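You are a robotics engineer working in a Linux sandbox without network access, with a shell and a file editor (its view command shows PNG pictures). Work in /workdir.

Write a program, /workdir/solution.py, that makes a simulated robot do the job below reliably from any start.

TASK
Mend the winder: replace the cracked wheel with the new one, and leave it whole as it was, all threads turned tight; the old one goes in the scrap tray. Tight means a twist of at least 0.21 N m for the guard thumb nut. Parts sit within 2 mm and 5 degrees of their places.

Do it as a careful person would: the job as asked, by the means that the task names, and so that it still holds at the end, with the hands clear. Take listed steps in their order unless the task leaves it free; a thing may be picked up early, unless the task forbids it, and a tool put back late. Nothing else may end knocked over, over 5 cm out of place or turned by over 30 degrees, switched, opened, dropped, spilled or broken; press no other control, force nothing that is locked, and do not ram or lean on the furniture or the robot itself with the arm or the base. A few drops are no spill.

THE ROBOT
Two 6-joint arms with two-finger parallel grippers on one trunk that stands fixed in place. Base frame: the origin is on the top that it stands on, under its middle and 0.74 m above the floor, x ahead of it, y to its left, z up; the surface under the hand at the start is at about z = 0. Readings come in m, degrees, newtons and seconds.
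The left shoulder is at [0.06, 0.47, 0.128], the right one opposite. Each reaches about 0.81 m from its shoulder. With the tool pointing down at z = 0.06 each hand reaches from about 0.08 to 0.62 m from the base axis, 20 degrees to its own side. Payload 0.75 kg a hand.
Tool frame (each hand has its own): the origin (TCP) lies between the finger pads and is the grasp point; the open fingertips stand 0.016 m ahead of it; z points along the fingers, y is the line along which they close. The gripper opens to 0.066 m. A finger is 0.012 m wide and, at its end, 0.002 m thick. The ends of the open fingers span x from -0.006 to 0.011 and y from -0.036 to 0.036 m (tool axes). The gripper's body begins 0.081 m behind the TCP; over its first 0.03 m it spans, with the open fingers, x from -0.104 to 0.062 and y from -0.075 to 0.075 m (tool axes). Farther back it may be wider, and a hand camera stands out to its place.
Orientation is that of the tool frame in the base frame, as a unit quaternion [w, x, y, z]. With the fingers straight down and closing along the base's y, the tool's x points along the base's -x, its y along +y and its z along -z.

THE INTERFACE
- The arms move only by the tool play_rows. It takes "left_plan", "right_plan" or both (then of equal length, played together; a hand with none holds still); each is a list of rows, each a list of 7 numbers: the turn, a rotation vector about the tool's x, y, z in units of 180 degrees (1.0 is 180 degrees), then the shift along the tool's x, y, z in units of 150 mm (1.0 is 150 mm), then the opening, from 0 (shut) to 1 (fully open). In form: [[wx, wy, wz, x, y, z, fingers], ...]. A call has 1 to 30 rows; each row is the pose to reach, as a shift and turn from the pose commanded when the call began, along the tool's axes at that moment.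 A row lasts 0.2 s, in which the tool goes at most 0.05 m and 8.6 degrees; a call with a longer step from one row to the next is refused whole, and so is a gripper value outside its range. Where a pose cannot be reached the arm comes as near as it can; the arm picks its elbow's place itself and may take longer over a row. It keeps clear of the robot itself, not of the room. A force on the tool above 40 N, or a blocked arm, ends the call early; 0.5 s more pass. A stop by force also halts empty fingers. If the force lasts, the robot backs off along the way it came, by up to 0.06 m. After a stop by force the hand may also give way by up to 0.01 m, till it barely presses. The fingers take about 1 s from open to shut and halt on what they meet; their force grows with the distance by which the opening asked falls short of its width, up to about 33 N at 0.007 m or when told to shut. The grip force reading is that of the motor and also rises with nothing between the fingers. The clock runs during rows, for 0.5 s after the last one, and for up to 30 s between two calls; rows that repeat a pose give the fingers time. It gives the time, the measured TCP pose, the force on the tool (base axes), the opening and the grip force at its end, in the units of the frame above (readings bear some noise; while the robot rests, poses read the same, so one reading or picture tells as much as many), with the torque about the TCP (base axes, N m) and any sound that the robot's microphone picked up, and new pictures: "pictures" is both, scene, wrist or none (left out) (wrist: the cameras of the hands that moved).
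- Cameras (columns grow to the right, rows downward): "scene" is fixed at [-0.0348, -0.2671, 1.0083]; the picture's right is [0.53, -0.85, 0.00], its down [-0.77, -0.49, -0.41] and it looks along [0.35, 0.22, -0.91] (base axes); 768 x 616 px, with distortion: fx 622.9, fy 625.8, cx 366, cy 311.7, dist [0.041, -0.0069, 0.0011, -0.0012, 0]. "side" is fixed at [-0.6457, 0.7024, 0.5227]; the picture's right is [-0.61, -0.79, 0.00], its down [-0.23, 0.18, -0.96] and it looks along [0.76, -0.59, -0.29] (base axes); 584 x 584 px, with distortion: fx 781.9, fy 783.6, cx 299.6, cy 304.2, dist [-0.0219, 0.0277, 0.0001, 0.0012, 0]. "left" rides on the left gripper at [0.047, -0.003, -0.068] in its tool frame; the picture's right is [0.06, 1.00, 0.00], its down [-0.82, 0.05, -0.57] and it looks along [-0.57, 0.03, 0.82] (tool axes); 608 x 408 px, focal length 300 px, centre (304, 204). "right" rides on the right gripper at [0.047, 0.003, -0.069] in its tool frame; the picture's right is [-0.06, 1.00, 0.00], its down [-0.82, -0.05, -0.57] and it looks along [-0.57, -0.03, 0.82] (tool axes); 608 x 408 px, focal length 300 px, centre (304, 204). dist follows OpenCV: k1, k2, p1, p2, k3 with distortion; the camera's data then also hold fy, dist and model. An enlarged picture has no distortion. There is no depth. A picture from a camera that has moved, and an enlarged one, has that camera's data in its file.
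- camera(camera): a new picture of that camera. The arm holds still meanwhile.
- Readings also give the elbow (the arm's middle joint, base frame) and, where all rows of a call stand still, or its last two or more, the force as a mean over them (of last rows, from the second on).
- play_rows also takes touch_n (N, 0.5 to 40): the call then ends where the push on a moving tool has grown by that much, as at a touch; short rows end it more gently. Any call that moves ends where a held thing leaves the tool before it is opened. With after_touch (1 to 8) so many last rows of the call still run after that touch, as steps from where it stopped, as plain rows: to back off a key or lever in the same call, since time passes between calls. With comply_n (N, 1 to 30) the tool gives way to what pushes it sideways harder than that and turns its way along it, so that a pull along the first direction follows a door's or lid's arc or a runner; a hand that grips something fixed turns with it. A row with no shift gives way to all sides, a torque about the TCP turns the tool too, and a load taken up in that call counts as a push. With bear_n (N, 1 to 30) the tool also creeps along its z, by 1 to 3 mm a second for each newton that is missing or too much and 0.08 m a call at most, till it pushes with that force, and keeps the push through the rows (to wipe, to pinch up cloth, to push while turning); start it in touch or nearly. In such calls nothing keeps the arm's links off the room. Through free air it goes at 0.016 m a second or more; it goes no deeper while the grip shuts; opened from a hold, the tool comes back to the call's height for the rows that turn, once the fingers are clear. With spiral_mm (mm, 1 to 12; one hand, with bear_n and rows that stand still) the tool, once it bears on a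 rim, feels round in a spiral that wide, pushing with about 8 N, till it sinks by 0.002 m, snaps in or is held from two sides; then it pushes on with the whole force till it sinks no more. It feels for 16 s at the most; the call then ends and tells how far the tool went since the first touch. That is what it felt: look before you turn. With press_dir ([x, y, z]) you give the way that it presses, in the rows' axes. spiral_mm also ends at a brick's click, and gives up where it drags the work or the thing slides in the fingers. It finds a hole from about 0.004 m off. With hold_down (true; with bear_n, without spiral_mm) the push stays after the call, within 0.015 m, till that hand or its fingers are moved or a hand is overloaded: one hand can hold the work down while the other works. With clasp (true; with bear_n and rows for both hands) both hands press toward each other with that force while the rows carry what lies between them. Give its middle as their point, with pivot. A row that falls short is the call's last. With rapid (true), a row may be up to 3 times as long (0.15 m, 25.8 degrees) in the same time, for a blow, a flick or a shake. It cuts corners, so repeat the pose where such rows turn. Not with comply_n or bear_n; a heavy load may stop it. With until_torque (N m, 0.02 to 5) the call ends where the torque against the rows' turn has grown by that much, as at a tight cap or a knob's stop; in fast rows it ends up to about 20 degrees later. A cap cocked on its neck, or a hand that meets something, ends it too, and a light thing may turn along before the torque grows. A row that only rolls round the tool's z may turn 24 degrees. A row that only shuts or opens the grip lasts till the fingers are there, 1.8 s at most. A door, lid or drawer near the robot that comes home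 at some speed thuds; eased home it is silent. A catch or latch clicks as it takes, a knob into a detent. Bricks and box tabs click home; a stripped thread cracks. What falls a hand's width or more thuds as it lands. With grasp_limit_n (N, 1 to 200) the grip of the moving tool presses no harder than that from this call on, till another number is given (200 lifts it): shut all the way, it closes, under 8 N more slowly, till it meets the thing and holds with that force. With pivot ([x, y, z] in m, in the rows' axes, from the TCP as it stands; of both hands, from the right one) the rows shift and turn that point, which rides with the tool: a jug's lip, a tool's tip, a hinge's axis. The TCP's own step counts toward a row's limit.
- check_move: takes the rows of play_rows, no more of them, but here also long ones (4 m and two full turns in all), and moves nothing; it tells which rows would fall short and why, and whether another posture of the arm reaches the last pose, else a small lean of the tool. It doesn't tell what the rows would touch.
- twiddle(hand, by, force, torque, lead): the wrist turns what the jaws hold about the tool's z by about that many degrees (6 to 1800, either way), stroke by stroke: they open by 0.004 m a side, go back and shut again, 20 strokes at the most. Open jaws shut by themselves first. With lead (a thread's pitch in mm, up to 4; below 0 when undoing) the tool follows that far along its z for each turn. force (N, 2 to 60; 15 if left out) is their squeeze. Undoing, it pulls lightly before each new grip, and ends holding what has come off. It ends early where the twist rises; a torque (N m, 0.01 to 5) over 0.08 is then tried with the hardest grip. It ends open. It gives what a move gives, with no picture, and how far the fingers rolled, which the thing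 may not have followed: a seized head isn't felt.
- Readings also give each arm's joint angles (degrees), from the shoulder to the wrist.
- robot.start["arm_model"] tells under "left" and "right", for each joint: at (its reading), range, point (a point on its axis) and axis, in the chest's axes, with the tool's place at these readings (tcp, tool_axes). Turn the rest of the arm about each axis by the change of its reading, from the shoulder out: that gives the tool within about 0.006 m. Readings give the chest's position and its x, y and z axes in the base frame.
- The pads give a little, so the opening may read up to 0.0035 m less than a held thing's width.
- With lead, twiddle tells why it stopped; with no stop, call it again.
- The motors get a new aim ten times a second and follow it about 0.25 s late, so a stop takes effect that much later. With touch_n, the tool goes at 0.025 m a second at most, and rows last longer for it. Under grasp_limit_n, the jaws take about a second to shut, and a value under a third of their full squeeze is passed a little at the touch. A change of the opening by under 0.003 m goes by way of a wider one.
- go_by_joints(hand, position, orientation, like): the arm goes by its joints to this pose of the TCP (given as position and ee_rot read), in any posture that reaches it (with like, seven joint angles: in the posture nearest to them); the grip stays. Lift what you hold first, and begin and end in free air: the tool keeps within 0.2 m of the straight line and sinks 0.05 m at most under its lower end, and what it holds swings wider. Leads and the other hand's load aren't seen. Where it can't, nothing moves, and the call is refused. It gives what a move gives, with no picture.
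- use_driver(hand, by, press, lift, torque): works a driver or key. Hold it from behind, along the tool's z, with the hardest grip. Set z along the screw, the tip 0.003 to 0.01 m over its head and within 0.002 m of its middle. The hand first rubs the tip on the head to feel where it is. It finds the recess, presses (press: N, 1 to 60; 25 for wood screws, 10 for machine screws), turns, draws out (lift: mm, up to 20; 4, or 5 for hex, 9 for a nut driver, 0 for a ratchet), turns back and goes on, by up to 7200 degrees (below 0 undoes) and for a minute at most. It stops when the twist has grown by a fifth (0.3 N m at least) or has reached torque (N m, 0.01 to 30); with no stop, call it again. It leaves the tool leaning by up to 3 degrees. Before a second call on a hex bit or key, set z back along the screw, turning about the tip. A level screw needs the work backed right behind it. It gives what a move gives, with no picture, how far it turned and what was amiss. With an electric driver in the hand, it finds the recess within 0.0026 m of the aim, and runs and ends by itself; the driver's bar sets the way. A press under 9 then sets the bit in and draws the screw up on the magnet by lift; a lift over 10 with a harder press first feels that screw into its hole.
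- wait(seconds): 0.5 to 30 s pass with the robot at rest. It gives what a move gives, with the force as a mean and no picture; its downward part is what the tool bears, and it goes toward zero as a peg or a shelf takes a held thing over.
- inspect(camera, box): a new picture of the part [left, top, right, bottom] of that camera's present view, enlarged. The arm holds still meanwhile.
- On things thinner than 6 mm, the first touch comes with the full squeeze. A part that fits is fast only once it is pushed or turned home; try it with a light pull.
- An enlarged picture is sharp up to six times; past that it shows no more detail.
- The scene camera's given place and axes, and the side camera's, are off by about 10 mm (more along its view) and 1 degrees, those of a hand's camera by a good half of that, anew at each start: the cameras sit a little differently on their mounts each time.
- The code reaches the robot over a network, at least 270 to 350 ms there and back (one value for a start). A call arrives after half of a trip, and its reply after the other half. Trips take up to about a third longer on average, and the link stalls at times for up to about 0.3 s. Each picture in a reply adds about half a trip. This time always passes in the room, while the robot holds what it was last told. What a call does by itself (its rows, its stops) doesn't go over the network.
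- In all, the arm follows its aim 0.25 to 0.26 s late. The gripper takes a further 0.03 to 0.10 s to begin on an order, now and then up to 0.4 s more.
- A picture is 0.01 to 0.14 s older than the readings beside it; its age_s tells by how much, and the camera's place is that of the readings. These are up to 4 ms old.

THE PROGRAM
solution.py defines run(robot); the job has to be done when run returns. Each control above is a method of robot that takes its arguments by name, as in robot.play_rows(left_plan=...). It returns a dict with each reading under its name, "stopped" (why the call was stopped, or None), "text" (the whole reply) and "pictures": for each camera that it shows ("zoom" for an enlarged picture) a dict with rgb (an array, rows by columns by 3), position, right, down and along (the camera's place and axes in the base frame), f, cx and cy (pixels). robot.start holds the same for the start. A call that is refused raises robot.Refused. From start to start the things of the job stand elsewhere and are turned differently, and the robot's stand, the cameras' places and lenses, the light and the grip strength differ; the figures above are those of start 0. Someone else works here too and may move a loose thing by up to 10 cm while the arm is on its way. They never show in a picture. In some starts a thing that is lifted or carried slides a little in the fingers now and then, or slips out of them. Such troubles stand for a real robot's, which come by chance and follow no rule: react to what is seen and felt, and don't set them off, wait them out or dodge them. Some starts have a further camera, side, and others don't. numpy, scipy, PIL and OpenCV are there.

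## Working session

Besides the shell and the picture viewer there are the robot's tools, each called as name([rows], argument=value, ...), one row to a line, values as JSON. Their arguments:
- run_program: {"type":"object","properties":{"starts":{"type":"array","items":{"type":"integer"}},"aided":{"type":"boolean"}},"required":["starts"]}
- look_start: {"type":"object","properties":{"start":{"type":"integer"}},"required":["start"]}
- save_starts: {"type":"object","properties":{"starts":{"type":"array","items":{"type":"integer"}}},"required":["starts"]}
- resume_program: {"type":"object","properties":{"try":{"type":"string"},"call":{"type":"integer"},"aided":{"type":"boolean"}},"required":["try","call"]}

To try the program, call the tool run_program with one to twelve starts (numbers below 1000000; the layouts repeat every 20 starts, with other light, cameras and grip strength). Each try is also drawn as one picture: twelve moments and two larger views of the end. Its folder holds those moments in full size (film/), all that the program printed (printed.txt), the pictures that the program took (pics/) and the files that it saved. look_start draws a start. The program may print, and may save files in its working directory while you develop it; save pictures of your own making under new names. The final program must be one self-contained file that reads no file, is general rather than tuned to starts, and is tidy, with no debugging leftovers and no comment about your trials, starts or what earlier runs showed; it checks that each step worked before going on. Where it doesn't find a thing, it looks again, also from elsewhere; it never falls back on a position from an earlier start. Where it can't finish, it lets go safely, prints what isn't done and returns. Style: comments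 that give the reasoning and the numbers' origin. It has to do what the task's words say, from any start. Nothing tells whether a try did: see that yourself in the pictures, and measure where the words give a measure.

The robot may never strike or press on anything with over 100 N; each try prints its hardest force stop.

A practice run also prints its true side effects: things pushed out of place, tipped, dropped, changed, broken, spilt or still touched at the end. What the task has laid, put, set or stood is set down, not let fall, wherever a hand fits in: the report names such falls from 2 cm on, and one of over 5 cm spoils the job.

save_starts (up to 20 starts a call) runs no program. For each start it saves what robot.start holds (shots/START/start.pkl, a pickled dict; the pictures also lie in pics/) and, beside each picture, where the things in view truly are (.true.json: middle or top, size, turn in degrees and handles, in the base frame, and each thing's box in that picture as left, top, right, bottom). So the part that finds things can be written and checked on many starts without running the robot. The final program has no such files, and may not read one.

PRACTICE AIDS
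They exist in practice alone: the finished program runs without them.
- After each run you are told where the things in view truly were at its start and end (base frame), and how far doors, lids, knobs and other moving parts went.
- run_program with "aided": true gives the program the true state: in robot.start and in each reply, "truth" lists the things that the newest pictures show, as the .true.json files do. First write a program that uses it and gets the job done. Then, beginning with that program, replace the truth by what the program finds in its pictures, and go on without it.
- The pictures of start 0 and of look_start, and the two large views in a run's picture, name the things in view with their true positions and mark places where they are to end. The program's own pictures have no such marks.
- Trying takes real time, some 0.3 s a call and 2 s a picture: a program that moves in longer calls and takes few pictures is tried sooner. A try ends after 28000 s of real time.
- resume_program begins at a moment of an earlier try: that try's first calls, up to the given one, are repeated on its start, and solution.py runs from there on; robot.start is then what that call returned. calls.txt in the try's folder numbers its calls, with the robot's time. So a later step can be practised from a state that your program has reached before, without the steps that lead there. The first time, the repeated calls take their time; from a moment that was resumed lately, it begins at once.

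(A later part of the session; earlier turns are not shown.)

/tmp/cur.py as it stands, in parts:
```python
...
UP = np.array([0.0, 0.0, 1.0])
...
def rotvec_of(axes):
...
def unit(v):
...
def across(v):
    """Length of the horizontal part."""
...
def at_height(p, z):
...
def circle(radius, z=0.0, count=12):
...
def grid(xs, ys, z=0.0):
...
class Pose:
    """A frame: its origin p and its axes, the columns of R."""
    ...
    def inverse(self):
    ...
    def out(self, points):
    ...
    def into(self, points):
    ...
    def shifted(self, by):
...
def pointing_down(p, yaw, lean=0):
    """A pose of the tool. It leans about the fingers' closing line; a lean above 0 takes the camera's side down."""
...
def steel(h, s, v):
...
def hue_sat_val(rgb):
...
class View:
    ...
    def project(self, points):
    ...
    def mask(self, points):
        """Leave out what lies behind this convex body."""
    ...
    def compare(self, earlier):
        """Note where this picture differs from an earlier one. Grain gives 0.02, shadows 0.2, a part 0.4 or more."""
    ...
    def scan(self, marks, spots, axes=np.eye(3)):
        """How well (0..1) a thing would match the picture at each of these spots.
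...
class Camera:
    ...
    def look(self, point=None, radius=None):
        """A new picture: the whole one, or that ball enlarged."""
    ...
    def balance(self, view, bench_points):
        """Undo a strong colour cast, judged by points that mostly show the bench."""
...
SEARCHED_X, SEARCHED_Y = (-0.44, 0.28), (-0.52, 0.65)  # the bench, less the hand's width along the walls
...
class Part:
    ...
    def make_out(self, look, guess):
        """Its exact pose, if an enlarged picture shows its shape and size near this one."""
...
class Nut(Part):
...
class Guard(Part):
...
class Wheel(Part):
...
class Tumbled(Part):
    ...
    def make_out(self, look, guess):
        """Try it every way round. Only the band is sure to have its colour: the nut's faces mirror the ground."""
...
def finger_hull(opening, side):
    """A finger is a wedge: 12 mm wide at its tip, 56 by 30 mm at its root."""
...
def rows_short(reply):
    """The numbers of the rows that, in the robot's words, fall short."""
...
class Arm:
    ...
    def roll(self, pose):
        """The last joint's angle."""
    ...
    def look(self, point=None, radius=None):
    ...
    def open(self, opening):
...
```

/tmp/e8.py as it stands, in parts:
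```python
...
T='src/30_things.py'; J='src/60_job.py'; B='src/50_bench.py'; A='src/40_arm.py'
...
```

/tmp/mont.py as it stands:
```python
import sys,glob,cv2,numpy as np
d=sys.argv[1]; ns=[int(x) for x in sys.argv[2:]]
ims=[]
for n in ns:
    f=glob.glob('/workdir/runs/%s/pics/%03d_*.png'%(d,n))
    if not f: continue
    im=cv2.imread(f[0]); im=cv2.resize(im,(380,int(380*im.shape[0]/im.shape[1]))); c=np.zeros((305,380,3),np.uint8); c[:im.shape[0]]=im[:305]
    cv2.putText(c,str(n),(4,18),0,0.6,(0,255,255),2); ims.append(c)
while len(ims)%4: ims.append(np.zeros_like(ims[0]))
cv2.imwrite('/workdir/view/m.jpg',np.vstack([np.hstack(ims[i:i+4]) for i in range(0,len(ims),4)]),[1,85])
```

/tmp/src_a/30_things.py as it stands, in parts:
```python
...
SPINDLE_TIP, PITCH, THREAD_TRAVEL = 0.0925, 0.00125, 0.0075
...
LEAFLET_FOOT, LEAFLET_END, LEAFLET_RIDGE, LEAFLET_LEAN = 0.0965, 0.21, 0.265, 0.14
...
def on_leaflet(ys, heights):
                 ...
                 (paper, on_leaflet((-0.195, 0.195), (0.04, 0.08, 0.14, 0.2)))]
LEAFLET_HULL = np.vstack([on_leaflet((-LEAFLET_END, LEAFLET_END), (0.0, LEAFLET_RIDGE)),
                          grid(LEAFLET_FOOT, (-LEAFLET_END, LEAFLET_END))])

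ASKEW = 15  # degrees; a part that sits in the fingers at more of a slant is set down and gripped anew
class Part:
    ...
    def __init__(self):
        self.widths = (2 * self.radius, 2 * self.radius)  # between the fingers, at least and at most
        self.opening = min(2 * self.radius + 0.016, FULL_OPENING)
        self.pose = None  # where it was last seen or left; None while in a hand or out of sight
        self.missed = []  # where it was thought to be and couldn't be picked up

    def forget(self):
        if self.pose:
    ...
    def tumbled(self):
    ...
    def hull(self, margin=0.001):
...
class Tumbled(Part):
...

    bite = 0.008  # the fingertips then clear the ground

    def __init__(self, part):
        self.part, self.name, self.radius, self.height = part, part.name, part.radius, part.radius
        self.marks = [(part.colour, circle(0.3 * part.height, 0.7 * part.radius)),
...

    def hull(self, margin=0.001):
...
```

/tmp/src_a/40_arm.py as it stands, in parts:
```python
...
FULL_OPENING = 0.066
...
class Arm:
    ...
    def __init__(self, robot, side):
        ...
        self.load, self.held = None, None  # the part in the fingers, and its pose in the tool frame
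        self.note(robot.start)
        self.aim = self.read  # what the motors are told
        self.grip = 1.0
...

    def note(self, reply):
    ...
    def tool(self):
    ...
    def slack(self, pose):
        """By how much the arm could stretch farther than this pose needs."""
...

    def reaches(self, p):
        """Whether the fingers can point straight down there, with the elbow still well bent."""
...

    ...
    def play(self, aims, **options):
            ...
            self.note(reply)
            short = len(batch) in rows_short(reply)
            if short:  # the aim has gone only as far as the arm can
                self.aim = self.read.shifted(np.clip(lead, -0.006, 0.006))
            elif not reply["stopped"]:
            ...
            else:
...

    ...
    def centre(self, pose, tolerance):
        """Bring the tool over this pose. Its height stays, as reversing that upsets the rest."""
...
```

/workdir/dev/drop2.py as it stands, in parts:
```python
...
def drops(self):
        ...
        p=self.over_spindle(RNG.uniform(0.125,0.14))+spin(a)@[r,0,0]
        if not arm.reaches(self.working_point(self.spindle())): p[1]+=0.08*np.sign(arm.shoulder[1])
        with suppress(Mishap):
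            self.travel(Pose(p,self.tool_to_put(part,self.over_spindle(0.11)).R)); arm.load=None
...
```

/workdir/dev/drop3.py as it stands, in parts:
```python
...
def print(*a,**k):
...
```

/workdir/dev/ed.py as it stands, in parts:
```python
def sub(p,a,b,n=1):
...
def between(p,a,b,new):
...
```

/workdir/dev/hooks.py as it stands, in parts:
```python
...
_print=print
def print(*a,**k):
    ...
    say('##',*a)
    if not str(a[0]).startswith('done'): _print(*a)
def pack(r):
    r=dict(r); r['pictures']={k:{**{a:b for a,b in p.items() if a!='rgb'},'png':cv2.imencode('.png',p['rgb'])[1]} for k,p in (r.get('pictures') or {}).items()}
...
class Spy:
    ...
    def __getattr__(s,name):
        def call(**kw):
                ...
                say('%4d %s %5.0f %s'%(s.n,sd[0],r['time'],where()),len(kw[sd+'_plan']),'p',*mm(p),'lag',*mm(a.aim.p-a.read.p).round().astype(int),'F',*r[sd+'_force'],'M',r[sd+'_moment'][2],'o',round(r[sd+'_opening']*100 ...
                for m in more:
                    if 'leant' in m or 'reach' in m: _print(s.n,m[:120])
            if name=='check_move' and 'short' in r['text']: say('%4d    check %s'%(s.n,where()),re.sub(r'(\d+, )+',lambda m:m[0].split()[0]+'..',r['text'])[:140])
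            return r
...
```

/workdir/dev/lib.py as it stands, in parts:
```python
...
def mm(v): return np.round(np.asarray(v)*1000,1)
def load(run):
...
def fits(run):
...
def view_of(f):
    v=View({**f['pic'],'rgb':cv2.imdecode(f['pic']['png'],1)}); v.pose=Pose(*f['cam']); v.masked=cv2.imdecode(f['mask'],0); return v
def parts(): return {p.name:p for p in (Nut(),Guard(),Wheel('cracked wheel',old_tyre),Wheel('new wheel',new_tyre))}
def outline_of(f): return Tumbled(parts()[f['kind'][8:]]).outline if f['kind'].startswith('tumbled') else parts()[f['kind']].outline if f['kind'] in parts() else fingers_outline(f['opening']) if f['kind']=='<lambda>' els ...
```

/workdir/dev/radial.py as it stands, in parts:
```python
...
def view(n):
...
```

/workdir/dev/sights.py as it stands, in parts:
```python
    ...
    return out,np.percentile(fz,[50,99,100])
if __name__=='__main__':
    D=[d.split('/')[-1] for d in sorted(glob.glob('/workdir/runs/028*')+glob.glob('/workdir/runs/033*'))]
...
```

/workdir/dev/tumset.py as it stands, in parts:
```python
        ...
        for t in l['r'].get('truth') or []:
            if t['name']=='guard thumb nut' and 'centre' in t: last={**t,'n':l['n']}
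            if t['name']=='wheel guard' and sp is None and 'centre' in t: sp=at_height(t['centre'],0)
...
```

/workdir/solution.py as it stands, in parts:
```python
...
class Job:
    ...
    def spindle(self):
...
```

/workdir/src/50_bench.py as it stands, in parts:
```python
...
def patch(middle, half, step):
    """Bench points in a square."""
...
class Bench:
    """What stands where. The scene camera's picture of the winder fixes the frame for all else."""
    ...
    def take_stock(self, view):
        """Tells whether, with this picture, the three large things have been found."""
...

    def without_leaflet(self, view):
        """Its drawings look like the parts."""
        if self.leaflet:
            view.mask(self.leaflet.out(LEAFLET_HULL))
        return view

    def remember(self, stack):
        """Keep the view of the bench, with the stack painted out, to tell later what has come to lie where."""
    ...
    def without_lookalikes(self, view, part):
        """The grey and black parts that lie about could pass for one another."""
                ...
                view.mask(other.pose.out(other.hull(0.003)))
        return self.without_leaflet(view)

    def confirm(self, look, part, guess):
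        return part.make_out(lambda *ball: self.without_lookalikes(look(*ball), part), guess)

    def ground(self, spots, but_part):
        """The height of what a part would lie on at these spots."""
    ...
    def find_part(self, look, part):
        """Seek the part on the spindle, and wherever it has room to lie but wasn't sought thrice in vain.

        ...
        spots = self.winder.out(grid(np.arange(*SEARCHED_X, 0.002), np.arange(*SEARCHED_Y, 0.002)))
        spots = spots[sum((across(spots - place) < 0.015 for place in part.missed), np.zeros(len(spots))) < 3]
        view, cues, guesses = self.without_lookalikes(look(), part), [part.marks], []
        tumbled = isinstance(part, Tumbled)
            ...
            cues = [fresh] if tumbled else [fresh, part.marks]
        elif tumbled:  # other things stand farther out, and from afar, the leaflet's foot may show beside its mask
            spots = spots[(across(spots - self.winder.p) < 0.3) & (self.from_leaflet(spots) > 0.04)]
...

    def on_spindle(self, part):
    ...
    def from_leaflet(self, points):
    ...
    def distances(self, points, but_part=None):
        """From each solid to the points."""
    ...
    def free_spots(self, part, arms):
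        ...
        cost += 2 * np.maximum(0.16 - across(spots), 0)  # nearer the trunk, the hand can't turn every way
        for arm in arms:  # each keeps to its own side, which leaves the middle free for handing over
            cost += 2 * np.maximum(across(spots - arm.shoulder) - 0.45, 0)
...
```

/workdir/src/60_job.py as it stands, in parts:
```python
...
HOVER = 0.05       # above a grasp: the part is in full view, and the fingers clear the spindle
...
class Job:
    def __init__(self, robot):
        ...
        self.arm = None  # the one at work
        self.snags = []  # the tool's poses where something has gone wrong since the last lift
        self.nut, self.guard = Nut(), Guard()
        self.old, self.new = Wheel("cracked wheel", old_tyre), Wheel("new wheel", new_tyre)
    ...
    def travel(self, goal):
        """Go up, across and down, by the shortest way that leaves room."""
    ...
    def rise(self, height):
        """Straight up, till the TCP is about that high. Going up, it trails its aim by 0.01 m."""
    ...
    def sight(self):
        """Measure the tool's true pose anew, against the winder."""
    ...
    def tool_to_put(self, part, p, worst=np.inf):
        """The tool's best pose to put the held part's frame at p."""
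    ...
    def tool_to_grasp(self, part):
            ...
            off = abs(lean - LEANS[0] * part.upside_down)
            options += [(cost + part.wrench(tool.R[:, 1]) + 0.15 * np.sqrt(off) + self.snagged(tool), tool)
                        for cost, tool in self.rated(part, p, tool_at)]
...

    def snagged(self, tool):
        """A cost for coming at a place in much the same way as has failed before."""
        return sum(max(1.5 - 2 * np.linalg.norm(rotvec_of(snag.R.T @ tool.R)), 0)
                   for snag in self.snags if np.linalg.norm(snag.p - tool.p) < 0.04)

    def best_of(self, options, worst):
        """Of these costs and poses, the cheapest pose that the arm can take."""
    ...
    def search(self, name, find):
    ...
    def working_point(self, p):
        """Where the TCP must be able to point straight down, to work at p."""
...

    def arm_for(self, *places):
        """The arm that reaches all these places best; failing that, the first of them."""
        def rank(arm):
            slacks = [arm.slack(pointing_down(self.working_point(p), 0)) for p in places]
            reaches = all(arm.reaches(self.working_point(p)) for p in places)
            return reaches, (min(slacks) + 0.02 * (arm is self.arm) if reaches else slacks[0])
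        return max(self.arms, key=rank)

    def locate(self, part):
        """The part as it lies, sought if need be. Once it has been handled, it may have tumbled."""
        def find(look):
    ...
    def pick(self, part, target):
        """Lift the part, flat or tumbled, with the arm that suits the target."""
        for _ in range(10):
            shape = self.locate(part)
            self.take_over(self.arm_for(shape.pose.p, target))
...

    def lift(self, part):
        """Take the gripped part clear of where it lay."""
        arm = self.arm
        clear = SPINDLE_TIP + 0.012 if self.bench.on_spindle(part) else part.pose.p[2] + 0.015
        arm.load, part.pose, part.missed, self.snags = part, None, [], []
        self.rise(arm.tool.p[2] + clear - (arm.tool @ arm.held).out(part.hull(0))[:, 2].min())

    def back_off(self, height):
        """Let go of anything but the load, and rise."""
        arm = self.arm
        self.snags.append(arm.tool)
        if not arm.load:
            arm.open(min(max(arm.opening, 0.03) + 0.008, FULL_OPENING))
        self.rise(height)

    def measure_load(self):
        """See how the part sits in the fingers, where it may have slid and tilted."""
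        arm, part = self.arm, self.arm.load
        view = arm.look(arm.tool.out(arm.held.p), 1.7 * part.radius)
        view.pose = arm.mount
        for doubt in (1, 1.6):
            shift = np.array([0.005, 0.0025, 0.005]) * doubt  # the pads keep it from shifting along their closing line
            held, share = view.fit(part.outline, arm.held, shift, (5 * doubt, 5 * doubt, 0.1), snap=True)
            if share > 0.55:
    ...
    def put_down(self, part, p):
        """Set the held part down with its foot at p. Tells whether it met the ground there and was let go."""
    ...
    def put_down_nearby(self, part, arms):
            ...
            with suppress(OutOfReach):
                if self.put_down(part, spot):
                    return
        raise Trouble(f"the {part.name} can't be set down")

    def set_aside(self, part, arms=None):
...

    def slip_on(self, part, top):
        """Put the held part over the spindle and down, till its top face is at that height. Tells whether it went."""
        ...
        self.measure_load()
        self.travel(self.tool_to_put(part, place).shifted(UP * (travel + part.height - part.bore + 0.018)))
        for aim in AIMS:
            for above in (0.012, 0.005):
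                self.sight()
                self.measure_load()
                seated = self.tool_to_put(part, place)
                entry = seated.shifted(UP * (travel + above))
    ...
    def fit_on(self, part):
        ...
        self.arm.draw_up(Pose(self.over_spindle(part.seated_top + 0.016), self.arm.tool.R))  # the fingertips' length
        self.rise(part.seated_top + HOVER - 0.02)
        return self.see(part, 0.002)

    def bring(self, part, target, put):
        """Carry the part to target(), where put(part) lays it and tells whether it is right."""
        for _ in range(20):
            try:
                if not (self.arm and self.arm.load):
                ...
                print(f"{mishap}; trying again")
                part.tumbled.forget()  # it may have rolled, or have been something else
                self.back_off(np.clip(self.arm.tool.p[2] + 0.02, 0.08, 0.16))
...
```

```bash
cd /workdir && python3 dev/tr.py 036:255 233 860 | cut -c1-170 | grep -v "scan\|lower>nudge\|centre>nudge" | head -60; python3 dev/tr.py 036:253 280 300 m | cut -c1-150;  python3 dev/tr.py 036:253 478 530 m | cut -c1-250 | grep -v scan| head -30
```

```text
233 l shut_on>open p -71 -29 26 lag -6 -10 -5 F 0 4 0 o28.2 
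## laid [ 80 171   8] 180
253 nut 1.00 [82 173 15] t1 ERR [2 2 0] tt 180
264 nut 1.00 [82 174 16] t1 ERR [2 3 0] tt 180
268 nut 1.00 [81 174 15] t1 ERR [1 3 0] tt 180
269 l shut_on>open p 82 174 21 lag -4 -7 -3 F 0 0 7 o28.4 
283 nut 0.99 [71 169 15] t0 ERR [1 2 0] tt 180
288 nut 1.00 [71 168 16] t1 ERR [1 1 0] tt 180
299 nut 1.00 [71 169 15] t1 ERR [1 2 0] tt 180
303 nut 0.99 [71 169 16] t1 ERR [1 2 0] tt 180
305 l shut_on>open p 72 169 21 lag -5 -3 -3 F -1 2 2 o27.9 
319 nut 1.00 [71 171 15] t1 ERR [2 2 0] tt 180
324 nut 0.98 [71 171 16] t0 ERR [2 2 0] tt 180
335 nut 0.99 [70 171 16] t1 ERR [1 2 0] tt 180
339 nut 0.95 [70 172 16] t1 ERR [1 3 0] tt 180
341 l shut_on>open p 70 171 20 lag -3 -4 -2 F 0 -2 5 o28.4 
355 nut 0.99 [70 171 15] t0 ERR [2 2 -1] tt 180
360 nut 0.99 [70 171 16] t1 ERR [1 2 0] tt 180
371 nut 0.96 [70 171 16] t0 ERR [1 2 0] tt 180
375 nut 0.97 [70 171 16] t1 ERR [1 2 0] tt 180
376 l shut_on>open p 71 172 21 lag -4 -4 -4 F 0 0 11 o28.2 
390 nut 0.99 [70 170 15] t1 ERR [2 2 -1] tt 180
395 nut 0.98 [70 170 16] t0 ERR [2 2 0] tt 180
406 nut 0.97 [70 171 16] t1 ERR [2 3 0] tt 180
410 nut 0.94 [70 170 16] t1 ERR [2 2 0] tt 180
411 l shut_on>open p 69 172 20 lag -2 -4 -3 F -1 1 6 o28.4 
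424 nut 1.00 [70 170 15] t0
429 nut 1.00 [70 169 16] t1
440 nut 1.00 [70 169 16] t1
444 nut 0.94 [70 169 16] t1
445 l shut_on>open p 69 170 20 lag -4 -3 -2 F 0 -1 6 o28.6 
459 nut 0.99 [72 170 15] t1
464 nut 1.00 [72 171 16] t0
475 nut 0.99 [72 171 16] t1
479 nut 0.93 [72 172 15] t1
482 l shut_on>open p 70 172 20 lag -3 -3 0 F 0 -2 0 o28.7 
496 nut 1.00 [68 172 15] t0
501 nut 0.97 [68 172 16] t1
512 nut 0.98 [68 173 16] t1
516 nut 0.95 [68 173 16] t1
517 l shut_on>open p 69 172 21 lag -3 -3 -4 F -2 0 2 o28.4 
531 nut 1.00 [70 171 15] t0 ERR [2 2 -1] tt 180
536 nut 0.99 [70 171 16] t1 ERR [2 2 0] tt 180
547 nut 0.97 [70 171 16] t1 ERR [2 2 0] tt 180
551 nut 0.97 [70 171 16] t1 ERR [2 2 0] tt 180
552 l shut_on>open p 70 172 20 lag -3 -4 -3 F -1 1 2 o28.0 
566 nut 0.99 [71 168 15] t1 ERR [2 2 0] tt 180
571 nut 1.00 [71 168 16] t1 ERR [2 2 0] tt 180
582 nut 0.99 [71 169 16] t1 ERR [2 3 0] tt 180
587 nut 0.95 [70 169 15] t1 ERR [1 3 0] tt 180
588 l shut_on>open p 71 169 21 lag -3 -4 -4 F 1 0 8 o28.1 
602 nut 0.98 [71 169 15] t0 ERR [2 2 0] tt 180
607 nut 0.99 [71 169 16] t1 ERR [2 2 0] tt 180
618 nut 1.00 [71 169 16] t1 ERR [2 2 0] tt 180
622 nut 0.99 [71 169 15] t1 ERR [2 2 0] tt 180
623 l shut_on>open p 70 169 20 lag -4 -3 -3 F -1 0 6 o28.1 
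637 nut 1.00 [70 169 14] t0 ERR [2 2 -1] tt 180
642 nut 1.00 [70 169 15] t1 ERR [1 2 0] tt 180
653 nut 1.00 [70 170 16] t1 ERR [1 3 0] tt 180
657 nut 0.95 [70 170 16] t1 ERR [1 3 0] tt 180
280 l shut_on>open p -36 -21 71 lag 0 1 -1 F 0 -2 6 o28.4 
281 l rise>go p -36 -19 97 lag -1 1 0 F 0 -2 -4 o25.1 
284 l travel>go p -35 -20 100 lag 1 -2 15 F 2 -3 2 o0.0 stopped in row 1 (left hand):
## the thumb nut slipped out of the fingers; trying again
285 l back_off>open p -36 -20 99 lag 0 0 0 F 0 1 0 o37.8 
286 l rise>go p -37 -17 117 lag 0 0 1 F 0 -2 -3 o37.8 
288 l travel>go p 57 362 275 lag 1 -3 13 F 1 -1 -2 o37.8 
289 l travel>go p 71 428 305 lag 0 -2 7 F -3 0 -4 o37.8 
478 l lower>nudge p -139 -66 35 lag -13 -12 -49 F 0 4 1 o46.0 left hand out of reach, approached
## the left hand is caught on something; trying again
479 l back_off>open p -139 -66 34 lag -14 -13 -55 F -1 10 1 o53.9 
480 l rise>go p -128 -59 139 lag -15 -13 -54 F 1 -5 0 o53.9 
## there is no way for the left arm; trying again
521 l back_off>open p -127 -58 135 lag -10 -6 -49 F 2 -9 -1 o61.9 
522 l rise>go p -127 -60 142 lag -12 -8 -45 F -1 3 -5 o61.9 left hand out of reach, approached
523 l rise>go p -126 -59 142 lag 0 2 27 F 0 -4 -3 o61.9 
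524 l rise>go p -124 -58 142 lag -1 -2 27 F 2 -8 -1 o61.9 
526 l travel>go p 48 291 282 lag -1 0 26 F 2 -2 2 o61.9 
527 l travel>go p 100 404 331 lag -23 17 -13 F -1 0 -3 o61.9 
```

```bash
cd /workdir && grep -E "^ *(45[3-9]|46[0-9]|47[0-9]) " runs/036_start253/trace.txt | grep -v scan | cut -c1-330 | sed 's/left hand out of reach, approached as far as the arm can/OOR/' | awk 'NR<4||NR>11'; python3 - <<'EOF'
import pickle,numpy as np
L={l['n']:l for l in pickle.load(open('/workdir/runs/036_start253/log.pkl','rb'))}
for n in (471,472,473): print(np.round(L[n]['kw']['left_plan'],3).tolist(), L[n]['r']['left_position'],L[n]['r']['left_ee_rot'])
print(L[472]['r']['text'][-500:])
EOF
```

```text
 453 l   643 pick>travel>go 30 p -132.7 -59.1 80.0 lag -1 1 5 F 1.0 -4.6 1.6 M -0.04 o 65.9 
 454 l   644 pick>travel>go 1 p -132.4 -59.9 73.7 lag 2 0 -2 F 1.1 -1.3 2.1 M -0.06 o 65.9 
 455    fit see>confirm>make_out tumbled thumb nut 0.55 at [-144.  -61.   17.] t90 y116 ERR [ 2. -0.  1.] true 95 121.0
 465 l   655 grasp>lower>nudge 2 p -138.1 -66.9 46.0 lag 0 -1 2 F 0.3 5.6 1.1 M -0.07 o 46.0 
 466 l   656 grasp>lower>nudge 1 p -138.3 -67.8 42.1 lag 0 0 -2 F -0.3 -1.6 1.6 M -0.08 o 46.0 
 467 l   657 grasp>lower>nudge 1 p -138.9 -66.1 38.0 lag 0 1 -4 F -0.5 5.3 1.4 M 0.05 o 46.0 
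 468    fit see>confirm>make_out tumbled thumb nut 0.53 at [-147.  -62.   17.] t84 y116 ERR [ 0. -1.  1.] true 95 121.0
 469 l   659 grasp>lower>nudge 2 p -138.8 -66.0 36.3 lag 1 0 -2 F -1.2 5.2 1.3 M -0.03 o 46.0  OOR: row 2 (row 2: the arm would meet the robot's body; short by 0.003 m and 0.0 degrees)
 470 l   660 grasp>lower>nudge 2 p -138.8 -66.0 36.1 lag 1 0 -2 F -1.5 4.6 0.9 M -0.03 o 46.0  OOR: row 1 (row 1: the arm would meet the robot's body; short by 0.003 m and 0.0 degrees)
 471 l   661 grasp>lower>nudge 2 p -138.8 -66.0 36.0 lag -1 -1 -8 F -0.6 4.4 0.5 M -0.02 o 46.0  OOR: row 1 (row 1: the arm would meet the robot's body; short by 0.003 m and 0.0 degrees)
 472 l   662 grasp>lower>nudge 2 p -138.8 -66.0 35.8 lag -3 -2 -14 F -0.9 5.1 0.5 M -0.02 o 46.0  OOR: row 1 (row 1: the arm would meet the robot's body; short by 0.003 m and 0.0 degrees)
 473 l   663 grasp>lower>nudge 2 p -138.7 -65.8 35.5 lag -4 -4 -20 F -1.2 5.2 0.4 M 0.0 o 46.0  OOR: row 1 (row 1: the arm would meet the robot's body; short by 0.003 m and 0.0 degrees)
 474 l   664 grasp>lower>nudge 2 p -138.7 -65.8 35.4 lag -6 -5 -25 F -0.4 4.8 0.6 M 0.03 o 46.0  OOR: row 1 (row 1: the arm would meet the robot's body; short by 0.003 m and 0.0 degrees)
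 475 l   665 grasp>lower>nudge 2 p -138.7 -65.8 35.2 lag -8 -7 -31 F -0.9 4.1 1.2 M 0.0 o 46.0  OOR: row 1 (row 1: the arm would meet the robot's body; short by 0.003 m and 0.0 degrees)
 476 l   666 grasp>lower>nudge 2 p -138.7 -65.8 35.1 lag -10 -8 -37 F -0.8 4.0 0.7 M -0.04 o 46.0  OOR: row 1 (row 1: the arm would meet the robot's body; short by 0.003 m and 0.0 degrees)
 477 l   667 grasp>lower>nudge 2 p -138.7 -65.8 35.0 lag -11 -10 -43 F 0.1 3.5 1.3 M -0.01 o 46.0  OOR: row 1 (row 1: the arm would meet the robot's body; short by 0.003 m and 0.0 degrees)
 478 l   668 grasp>lower>nudge 2 p -138.9 -65.7 35.0 lag -13 -12 -49 F -0.4 4.0 1.3 M -0.04 o 46.0  OOR: row 1 (row 1: the arm would meet the robot's body; short by 0.003 m and 0.0 degrees)
 479 l   669 bring>back_off>open 1 p -138.8 -65.6 34.5 lag -14 -13 -55 F -1.3 9.5 1.1 M 0.0 o 53.9 
[[-0.0, -0.0, 0.001, -0.011, -0.006, 0.017, 0.697], [-0.0, -0.001, 0.002, -0.021, -0.012, 0.035, 0.697]] [0.0529, -0.0399, 0.0362] [-0.301, 0.307, 0.899, 0.078]
[[-0.0, -0.0, 0.001, -0.011, -0.006, 0.017, 0.697], [-0.0, -0.001, 0.002, -0.021, -0.012, 0.035, 0.697]] [0.0529, -0.0399, 0.036] [-0.301, 0.307, 0.899, 0.078]
[[-0.0, -0.0, 0.001, -0.011, -0.006, 0.017, 0.697], [-0.0, -0.001, 0.002, -0.021, -0.012, 0.035, 0.697]] [0.053, -0.0397, 0.0357] [-0.302, 0.307, 0.899, 0.078]
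robot's body; short by 0.003 m and 0.0 degrees)
right_position: [0.2684, -0.4522, 0.308]
right_ee_rot: [0.0, 0.0, 1.0, 0.01]
right_force: [-0.9, -0.5, 0.1]
right_moment: [0.01, -0.02, -0.01]
right_opening: 0.0661
right_grip_force: 0.2
right_joint angles: [3.9, -26.2, 0.0, 99.9, 1.1, 106.3, 4.2]
right_elbow: [-0.0193, -0.4746, 0.4242]
left joints allow a turn about the tool's z of: [0.0, 0.0]
chest position: [-0.0001, 0.0001, 0.1281]
chest axes: [[1.0, 0.0, 0.0], [0.0, 1.0, 0.0], [0.0, 0.0, 1.0]]
```

```bash
cd /workdir && cat > /tmp/short.py <<'EOF'
import sys; sys.path.insert(0,'/workdir/dev')
from lib import *
import collections
C=collections.defaultdict(list)
for d in sorted(glob.glob('/workdir/runs/*/log.pkl')):
    L=pickle.load(open(d,'rb')); last={}
    for l in L:
        r=l['r']
        if l['call']=='play_rows':
            sd=[k[:-5] for k in l['kw'] if k.endswith('_plan')][0]; rows=l['kw'][sd+'_plan']; s=rows_short(r)
            if s and sd in last:
                p0,q0,t0=last[sd]; R0=Rotation.from_quat(np.roll(q0,-1)).as_matrix(); want=np.array(p0)+R0@np.array(rows[-1][3:6])*0.15
                miss=np.linalg.norm(want-r[sd+'_position']); why=re.search(r'\(row \d+: ([^;(]*)',r['text'])
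                C[(why[1][:34] if why else '?', 'last' if len(rows) in s else 'notlast')].append('%s:%d %d/%s m%.0f'%(d.split('/')[-2][-3:],l['n'],len(rows),'%d-%d'%(s[0],s[-1]),miss*1000))
        for sd in('left','right'):
            if sd+'_position' in r: last[sd]=(r[sd+'_position'],r[sd+'_ee_rot'],r['time'])
for k,v in C.items(): print(k,len(v),' | '.join(v[:7]+v[-3:] if len(v)>10 else v))
EOF
python3 /tmp/short.py
```

```text
("the arm can't take that pose from ", 'last') 5 181:447 1/1-1 m1 | 205:757 1/1-1 m4 | 259:382 1/1-1 m0 | 260:511 1/1-1 m0 | 262:678 1/1-1 m0
('joint 5 at its end ', 'notlast') 2 192:420 30/11-11 m289 | 253:522 7/2-2 m73
("the arm can't take that pose from ", 'notlast') 3 186:540 5/1-1 m56 | 186:550 7/4-4 m51 | 186:562 6/3-3 m42
("the arm would meet the robot's bod", 'last') 34 222:129 2/2-2 m6 | 222:130 2/2-2 m6 | 253:469 2/2-2 m5 | 255:122 2/2-2 m2 | 255:123 2/2-2 m5 | 255:126 2/2-2 m6 | 255:128 2/2-2 m6 | 255:224 1/1-1 m5 | 255:225 1/1-1 m5 | 255:226 1/1-1 m5
('the arm is stretched', 'last') 1 229:171 1/1-1 m2
("the arm would meet the robot's bod", 'notlast') 20 253:470 2/1-1 m6 | 253:471 2/1-1 m6 | 253:472 2/1-1 m6 | 253:473 2/1-1 m6 | 253:474 2/1-1 m6 | 253:475 2/1-1 m6 | 253:476 2/1-1 m6 | 255:209 2/1-1 m6 | 255:212 2/1-1 m6 | 255:215 2/1-1 m6
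('joint 5 at its end ', 'last') 1 253:570 13/13-13 m18
```

```bash
cd /workdir && cat > dev/refind.py <<'EOF'
from lib import *
import sys
def rebuild(run):
    L=load(run); N={l['n']:l for l in L}
    class R:
        start=L[0]['r']; q=[]
        def camera(s,camera): return N[s.q.pop(0)]['r']
        def inspect(s,camera,box): return N[s.q.pop(0)]['r']
    r=R(); P=[Nut(),Guard(),Wheel('cracked wheel',old_tyre),Wheel('new wheel',new_tyre)]; b=Bench(r,P)
    r.q=[l['n'] for l in L[:30] if l['call'] in('camera','inspect') and l['kw']['camera']=='scene']
    b.camera.balance(b.camera.look(),patch((0.25,0),0.25,0.01)); b.take_stock(b.camera.look())
    for p in P[:3]: p.pose=Pose(at_height(b.winder.p,p.seated_top))
    b.remember(P[2::-1]); P[3].pose=b.find_part(b.camera.look,P[3])
    return L,N,r,b,P
if __name__=='__main__':
    L,N,r,b,P=rebuild(sys.argv[1]); nut=P[0]; nut.pose=None; nut.handled=True
    print([(l['n'],l['where'][-20:]) for l in L if l['call']=='camera' and l['kw']['camera']=='scene'][:12])
    n=int(sys.argv[2]); t=[t for t in N[n]['r']['truth'] if t['name']=='guard thumb nut']; print(t and t[0]['centre'])
    b.confirm=lambda look,part,guess: print('guess',mm(guess.p-b.winder.p).round(),'dist %.4f'%b.distances(guess.p,part).min())
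    r.q=[n]; b.find_part(b.camera.look,nut.tumbled)
    r.q=[n]; v=b.without_lookalikes(b.camera.look(),nut); v.compare(b.overview); p=b.winder.p+np.array(eval(sys.argv[3]))/1000
    print('dist',b.distances(p,nut).min(),b.from_leaflet(p))
    c=tuple(map(float,v.project(p))); ims=[v.rgb[...,::-1].astype(np.uint8),cv2.cvtColor((v.layers[changed]*255).astype(np.uint8),8),cv2.cvtColor((steel(*hue_sat_val(v.rgb))*255).astype(np.uint8),8),cv2.cvtColor(v.masked*255,8)]
    cv2.imwrite('view/m.jpg',np.hstack([cv2.resize(cv2.getRectSubPix(i,(60,60),c),(300,300),interpolation=0) for i in ims]))
EOF
grep -n "scan" runs/036_start256/trace.txt | sed -n 6,16p | cut -c1-140; python3 dev/refind.py 036_start256 104 "(124,121,15)" 2>&1 | tail -12
```

```text
11:   6    scan survey>find_part>candidates [0.51]
17:  14    scan take_over>get_bearings>candidates [0.82]
94:  97    scan find>find_part>candidates []
95:  97    scan find>find_part>candidates [0.52, 0.5, 0.49, 0.48, 0.48, 0.47]
96:  97    scan find>find_part>candidates [0.54, 0.53, 0.52, 0.52, 0.51, 0.49]
113: 106    scan find>find_part>candidates [0.89, 0.53, 0.52, 0.51, 0.51, 0.49]
120: 114    scan find>find_part>candidates [0.44]
121: 114    scan find>find_part>candidates [0.82, 0.7, 0.64, 0.64, 0.57, 0.55]
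132: 120    scan find>find_part>candidates [0.87, 0.84, 0.76, 0.72, 0.71, 0.7]
138: 126    scan find>find_part>candidates []
139: 126    scan find>find_part>candidates [0.56, 0.49, 0.45, 0.45, 0.45, 0.44]
[0.269, 0.201, 0.015]
Traceback (most recent call last):
  File "/workdir/dev/refind.py", line 20, in <module>
    r.q=[n]; b.find_part(b.camera.look,nut.tumbled)
             ~~~~~~~~~~~^^^^^^^^^^^^^^^^^^^^^^^^^^^
  File "/workdir/src/50_bench.py", line 110, in find_part
    view, cues, guesses = self.without_lookalikes(look(), part), [part.marks], []
                                                  ~~~~^^
  File "/workdir/src/20_vision.py", line 255, in look
    return View(self.robot.camera(camera=self.name)["pictures"][self.name], self.gains)
                ~~~~~~~~~~~~~~~~~~~~~~~~~~~~~~~~~~~~~~~~~~~~~~~^^^^^^^^^^^
KeyError: 'scene'
```

```bash
cd /workdir && python3 dev/refind.py 036_start256 106 "(124,121,15)" 2>&1 | tail -12
```

```text
[(3, 'drops>survey>look'), (4, 'survey>search>look'), (5, 'survey>remember>look'), (6, 'urvey>find_part>look'), (93, 'drops>tell>look'), (97, 'find>find_part>look'), (106, 'find>find_part>look'), (173, 'find>find_part>look'), (182, 'find>find_part>look')]
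[0.269, 0.201, 0.015]
guess [-6. -2. 87.] dist 0.0023
guess [-40. 588.  15.] dist 0.0785
guess [-36. 610.  15.] dist 0.1007
guess [-38. 630.  15.] dist 0.1195
dist 0.00395542543841867 0.01195542543841867
```

View /workdir/view/m.jpg

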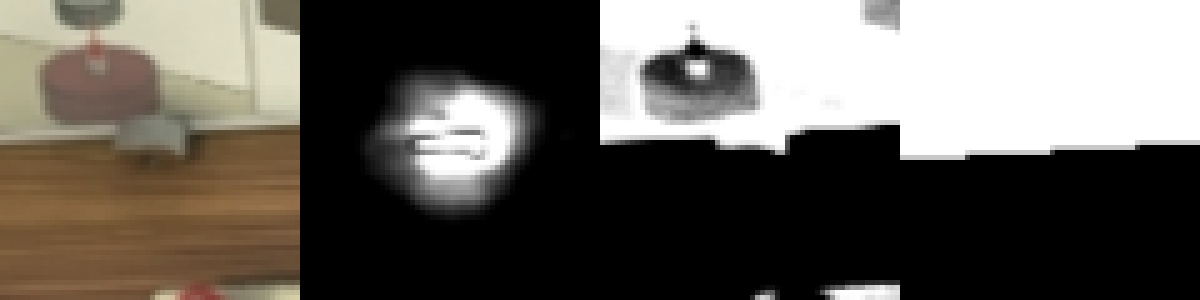

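```bash
cd /workdir && cat > /tmp/g1.py <<'EOF'
import sys; sys.path.insert(0,'/workdir/dev')
from lib import *
G=Guard(); G.handled=True; out=[]
for d in sorted(glob.glob('/workdir/runs/03[346]*')):
    F=list(fits(d.split('/')[-1])); k=0
    for i,f in enumerate(F):
        if f['kind']=='thumb nut' and 'screw_on>slip_on>measure_load' in f['where'] and F[i-1]['kind']=='winder_outline':
            w=F[i-1]; v=view_of(w); v.masked[:]=0; T=Pose(*w['tool'])
            for side in (-1,1): v.mask(T.out(finger_hull(w['opening'],side)))
            C=Pose(*w['W'])@Pose(*w['got']).inverse(); v.pose=C@v.pose
            seat=Pose(at_height(w['W'][0],0.072)); sh=[(round(s,2),p) for p,s in G.fits(v,seat)]; p=G.make_out(lambda *a:v,seat)
            out.append('%s %.2f %s'%(d[-3:],sh[0][0],mm(np.linalg.norm(p.p-seat.p)) if p else None)); break
print(' | '.join(out))
EOF
python3 /tmp/g1.py
```

```text
220 0.64 4.4 | 221 0.60 5.7 | 223 0.69 0.7 | 224 0.67 3.9 | 225 0.63 4.4 | 226 0.67 4.8 | 227 0.66 0.8 | 228 0.65 0.7 | 230 0.65 0.6 | 231 0.66 0.5 | 222 0.63 0.6 | 227 0.65 3.9 | 229 0.66 3.9 | 232 0.62 4.8 | 233 0.60 4.0 | 234 0.67 4.2 | 235 0.65 0.4 | 236 0.65 0.5 | 237 0.63 4.0 | 238 0.62 5.4 | 239 0.69 0.3 | 252 0.25 20.7 | 254 0.54 3.9 | 258 0.66 0.6 | 259 0.63 4.2 | 260 0.61 0.8 | 261 0.64 0.3 | 262 0.67 0.7 | 263 0.68 0.6
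```

```bash
cd /workdir && cat > /tmp/e13.py <<'EOF'
import sys; sys.path.insert(0,'/workdir/dev')
from ed import *
A,B,J,T='src/40_arm.py','src/50_bench.py','src/60_job.py','src/30_things.py'
# shortfalls
sub(A,'''            short = len(batch) in rows_short(reply)
            if short:  # the aim has gone only as far as the arm can
''','''            short = rows_short(reply)
            if short:  # the call has ended there, and the aim has gone only as far as the arm can
''')
# snags by arm
sub(A,'''        self.note(robot.start)
''','''        self.snags = []  # the tool's poses where something has gone wrong since a part was last lifted
        self.note(robot.start)
''')
sub(J,'''        self.snags = []  # the tool's poses where something has gone wrong since the last lift
''','''        self.upset = False  # whether something has gone wrong since a part was last fitted
''')
sub(J,'''    def snagged(self, tool):
        """A cost for coming at a place in much the same way as has failed before."""
        return sum(max(1.5 - 2 * np.linalg.norm(rotvec_of(snag.R.T @ tool.R)), 0)
                   for snag in self.snags if np.linalg.norm(snag.p - tool.p) < 0.04)

''','')
sub(A,'''    def reaches(self, p):''','''    def snagged(self, pose):
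        """A cost for coming at a place in much the same way as has failed before."""
        return sum(max(1.5 - 2 * np.linalg.norm(rotvec_of(snag.R.T @ pose.R)), 0)
                   for snag in self.snags if np.linalg.norm(snag.p - pose.p) < 0.04)

    def reaches(self, p):''')
sub(J,"+ self.snagged(tool), tool)","+ self.arm.snagged(tool), tool)")
between(J,'    def arm_for(self','    def locate(','''    def arm_for(self, *places):
        """The arm that reaches all these places best; failing that, the first of them. After two snags they swap."""
        def rank(arm):
            slacks = [arm.slack(pointing_down(self.working_point(p), 0)) for p in places]
            reaches = [arm.reaches(self.working_point(p)) for p in places]
            ease = min(slacks) + 0.02 * (arm is self.arm) if all(reaches) else slacks[0]
            return reaches[0], -(len(arm.snags) // 2), all(reaches), ease
        return max(self.arms, key=rank)

''')
sub(J,'''        for _ in range(10):
            shape = self.locate(part)''','''        for _ in range(20):
            shape = self.locate(part)''')
between(J,'    def lift(self','    def measure_load(','''    def lift(self, part):
        """Take the gripped part clear of where it lay; first away from another one, which it would drag along."""
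        arm, lay = self.arm, part.pose.p
        clear = SPINDLE_TIP + 0.012 if self.bench.on_spindle(part) else lay[2] + 0.015
        arm.load, part.pose, part.missed = part, None, []
        for each in self.arms:
            each.snags.clear()
        for other in self.bench.parts:
            if other.pose and other.radius < across(lay - other.pose.p) < other.radius + part.radius + 0.003:
                arm.centre(arm.tool.shifted(0.006 * unit(at_height(lay - other.pose.p, 0))), 0.002)
        self.rise(arm.tool.p[2] + clear - (arm.tool @ arm.held).out(part.hull(0))[:, 2].min())

    def back_off(self, height):
        """Let go of anything but the load, and rise."""
        arm = self.arm
        arm.snags.append(arm.tool)
        if not arm.load:
            arm.open(min(max(arm.opening, 0.03) + 0.008, FULL_OPENING))
        self.rise(height)
        # Where the hand has given way, so has its aim; in free air, they lie close together.
        arm.aim = Pose(arm.read.p + np.clip(arm.aim.p - arm.read.p, -0.008, 0.008), arm.aim.R)

''')
# the guard after trouble
sub(J,'''        self.travel(self.tool_to_put(part, place).shifted(UP * (travel + part.height - part.bore + 0.018)))
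''','''        self.travel(self.tool_to_put(part, place).shifted(UP * (travel + part.height - part.bore + 0.018)))
        if part is self.nut and self.upset and not self.guard_in_place():
            self.set_aside(part)
            self.bring(self.guard, self.spindle, self.fit_on)
            return False
''')
sub(J,'''    def slip_on(self, part, top):''','''    def guard_in_place(self):
        """Past the held nut, only part of the guard shows, which places it to 0.006 m."""
        self.sight()
        seen = self.bench.confirm(self.arm.look, self.guard, self.guard.pose)
        return seen and np.linalg.norm(seen.p - self.guard.pose.p) < 0.008

    def slip_on(self, part, top):''')
sub(J,'''        self.rise(part.seated_top + HOVER - 0.02)
''','''        self.rise(part.seated_top + HOVER - 0.02)
        self.upset = False
''')
sub(J,'''                part.tumbled.forget()''','''                self.upset = True
                part.tumbled.forget()''')
# other places for another try
sub(T,'''        self.missed = []  # where it was thought to be and couldn't be picked up
''','''        self.missed = []  # where it was thought to be and couldn't be picked up
        self.rests = []   # where it has been set aside
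''')
sub(J,'''                if self.put_down(part, spot):
''','''                if self.put_down(part, spot):
                    part.rests.append(spot)
''')
sub(B,'''        for arm in arms:  # each''','''        cost += 0.1 * sum(across(spots - rest) < 0.05 for rest in part.rests)  # for a new grip, a new place
        for arm in arms:  # each''')
# the leaflet's foot
sub(T,'''LEAFLET_HULL = np.vstack([on_leaflet((-LEAFLET_END, LEAFLET_END), (0.0, LEAFLET_RIDGE)),
                          grid(LEAFLET_FOOT, (-LEAFLET_END, LEAFLET_END))])
''','')
sub(B,'''    def without_leaflet(self, view):
        """Its drawings look like the parts."""
        if self.leaflet:
            view.mask(self.leaflet.out(LEAFLET_HULL))
        return view
''','''    def without_leaflet(self, view, above=0.0):
        """Its drawings look like the parts."""
        if self.leaflet:
            ends = (-LEAFLET_END, LEAFLET_END)
            view.mask(self.leaflet.out(np.vstack([on_leaflet(ends, (above, LEAFLET_RIDGE)), grid(LEAFLET_FOOT, ends)])))
        return view
''')
sub(B,'''        return self.without_leaflet(view)

    def confirm(self, look, part, guess):
        return part.make_out(lambda *ball: self.without_lookalikes(look(*ball), part), guess)
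''','''        return self.without_leaflet(view, 0.04 * part.handled)  # what has rolled to its foot is seen against it

    def confirm(self, look, part, guess):
        """The part's exact pose near this guess, if it is there. Nothing lies in mid-air."""
        pose = part.make_out(lambda *ball: self.without_lookalikes(look(*ball), part), guess)
        if pose and isinstance(part, Tumbled):
            return pose if pose.p[2] < self.ground(pose.p + circle(part.radius), part).max() + part.height + 0.015 else None
        return pose
''')
sub(B,'''        spots = spots[sum((across(spots - place) < 0.015 for place in part.missed), np.zeros(len(spots))) < 3]
''','''        misses = sum(across(spots - place) < 0.015 for place in part.missed)
        spots = spots[(self.from_leaflet(spots) > 0) & (misses < 3)]
''')
sub(B,"elif tumbled:  # other things stand farther out, and from afar, the leaflet's foot may show beside its mask","elif tumbled:  # other things stand farther out, and the leaflet's foot is as pale as steel")
sub(T,'''    bite = 0.008  # the fingertips then clear the ground
''','''    bite = 0.008  # the fingertips then clear the ground
    handled = True
''')
sub(B,'''        if pose and isinstance(part, Tumbled):
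            return pose if pose.p[2] < self.ground(pose.p + circle(part.radius), part).max() + part.height + 0.015 else None
        return pose
''','''        if pose and isinstance(part, Tumbled):
            if pose.p[2] - part.height > self.ground(pose.p + circle(part.radius), part).max() + 0.015:
                return None
        return pose
''')
EOF
python3 /tmp/e13.py && dev/build.sh && awk 'length>120{print FILENAME": "FNR": "length}' src/*.py; python3 /tmp/unused.py; python3 dev/refind.py 036_start256 106 "(124,121,15)" 2>&1 | tail -5; grep -n "snags\|LEAFLET_HULL" dev/*.py src/*.py | cut -c1-120
```

```text
[]
leaflet_outline 478 {'eye'}
recognise 560 {'view', 'pose'}
outline 575 {'eye'}
guess [-6. -2. 87.] dist 0.0023
guess [-40. 588.  15.] dist 0.0785
guess [-36. 610.  15.] dist 0.1007
guess [-38. 630.  15.] dist 0.1195
dist 0.00395542543841867 0.01195542543841867
src/40_arm.py:65:        self.snags = []  # the tool's poses where something has gone wrong since a part was last lifted
src/40_arm.py:114:                   for snag in self.snags if np.linalg.norm(snag.p - pose.p) < 0.04)
src/60_job.py:224:        """The arm that reaches all these places best; failing that, the first of them. After two snag
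src/60_job.py:229:            return reaches[0], -(len(arm.snags) // 2), all(reaches), ease
src/60_job.py:282:            each.snags.clear()
src/60_job.py:291:        arm.snags.append(arm.tool)
```

```bash
cd /workdir && cat >> dev/refind.py <<'EOF'
    part=nut.tumbled; fresh=[(changed, np.vstack([circle(k * part.radius) for k in (0.5, 0.9)])), part.marks[0]]
    S=grid(np.arange(-.01,.011,.004),np.arange(-.01,.011,.004))+p
    for m in fresh: print(np.round(v.scan([m],S),2).reshape(6,6))
    print(b.winder.into(p),SEARCHED_X,SEARCHED_Y)
EOF
sed -i 's/v=b.without_lookalikes(b.camera.look(),nut)/v=b.without_lookalikes(b.camera.look(),nut.tumbled)/' dev/refind.py; python3 dev/refind.py 036_start256 106 "(124,121,15)" 2>&1 | tail -13
```

```text
[[0.74 0.8  0.79 0.78 0.73 0.63]
 [0.81 0.88 0.85 0.83 0.76 0.62]
 [0.9  0.95 0.91 0.87 0.84 0.75]
 [0.85 0.9  0.87 0.86 0.85 0.77]
 [0.94 0.9  0.84 0.81 0.81 0.73]
 [0.91 0.97 0.93 0.87 0.78 0.72]]
[[0.12 0.02 0.01 0.   0.01 0.  ]
 [0.51 0.45 0.35 0.35 0.26 0.19]
 [0.78 0.63 0.6  0.6  0.59 0.5 ]
 [1.   1.   1.   1.   1.   0.92]
 [1.   1.   1.   1.   1.   0.97]
 [1.   0.96 0.93 0.89 0.86 0.82]]
[0.1236 0.1214 0.015 ] (-0.44, 0.28) (-0.52, 0.65)
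```

```bash
cd /workdir && cat > /tmp/e14.py <<'EOF'
import sys; sys.path.insert(0,'/workdir/dev')
from ed import *
sub('src/50_bench.py',"(self.from_leaflet(spots) > 0) &","(self.from_leaflet(spots) > 0.004) &")
EOF
python3 /tmp/e14.py; python3 dev/refind.py 036_start256 106 "(124,121,15)" 2>&1 | grep guess
cat > dev/drop4.py <<'EOF'

# practice only: lay the nut in awkward places on purpose, then fetch it
RNG=np.random.default_rng(int(time.time()*1e6)%2**31); ROUNDS=4
EOF
python3 - <<'EOF'
s=open('/workdir/dev/drop2.py').read()
s=s.replace("if not arm.reaches(self.working_point(self.spindle())): p[1]+=0.08*np.sign(arm.shoulder[1])","if not arm.reaches(self.working_point(self.spindle())): p[1]+=0.08*np.sign(arm.shoulder[1])\n        self.upset=True")
open('/workdir/dev/drop2.py','w').write(s)
s=open('/workdir/dev/hooks.py').read()
s=s.replace("""                for m in more:
                    if 'leant' in m or 'reach' in m: _print(s.n,m[:120])
""","")
s=s.replace("""    if not str(a[0]).startswith('done'): _print(*a)
""","""    if not str(a[0]).startswith('done') and a[0]!=LAST[0]: _print(*a)
    LAST[0]=a[0]
LAST=[None]
""")
open('/workdir/dev/hooks.py','w').write(s)
EOF
rm dev/drop4.py; dev/build.sh dev && cat dev/drop2.py >> solution.py && python3 -m py_compile solution.py; cp -r src /tmp/src_b
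```

```text
guess [-6. -2. 87.] dist 0.0023
guess [124. 110.  15.] dist 0.0038
guess [-40. 588.  15.] dist 0.0785
guess [-36. 610.  15.] dist 0.1007
```

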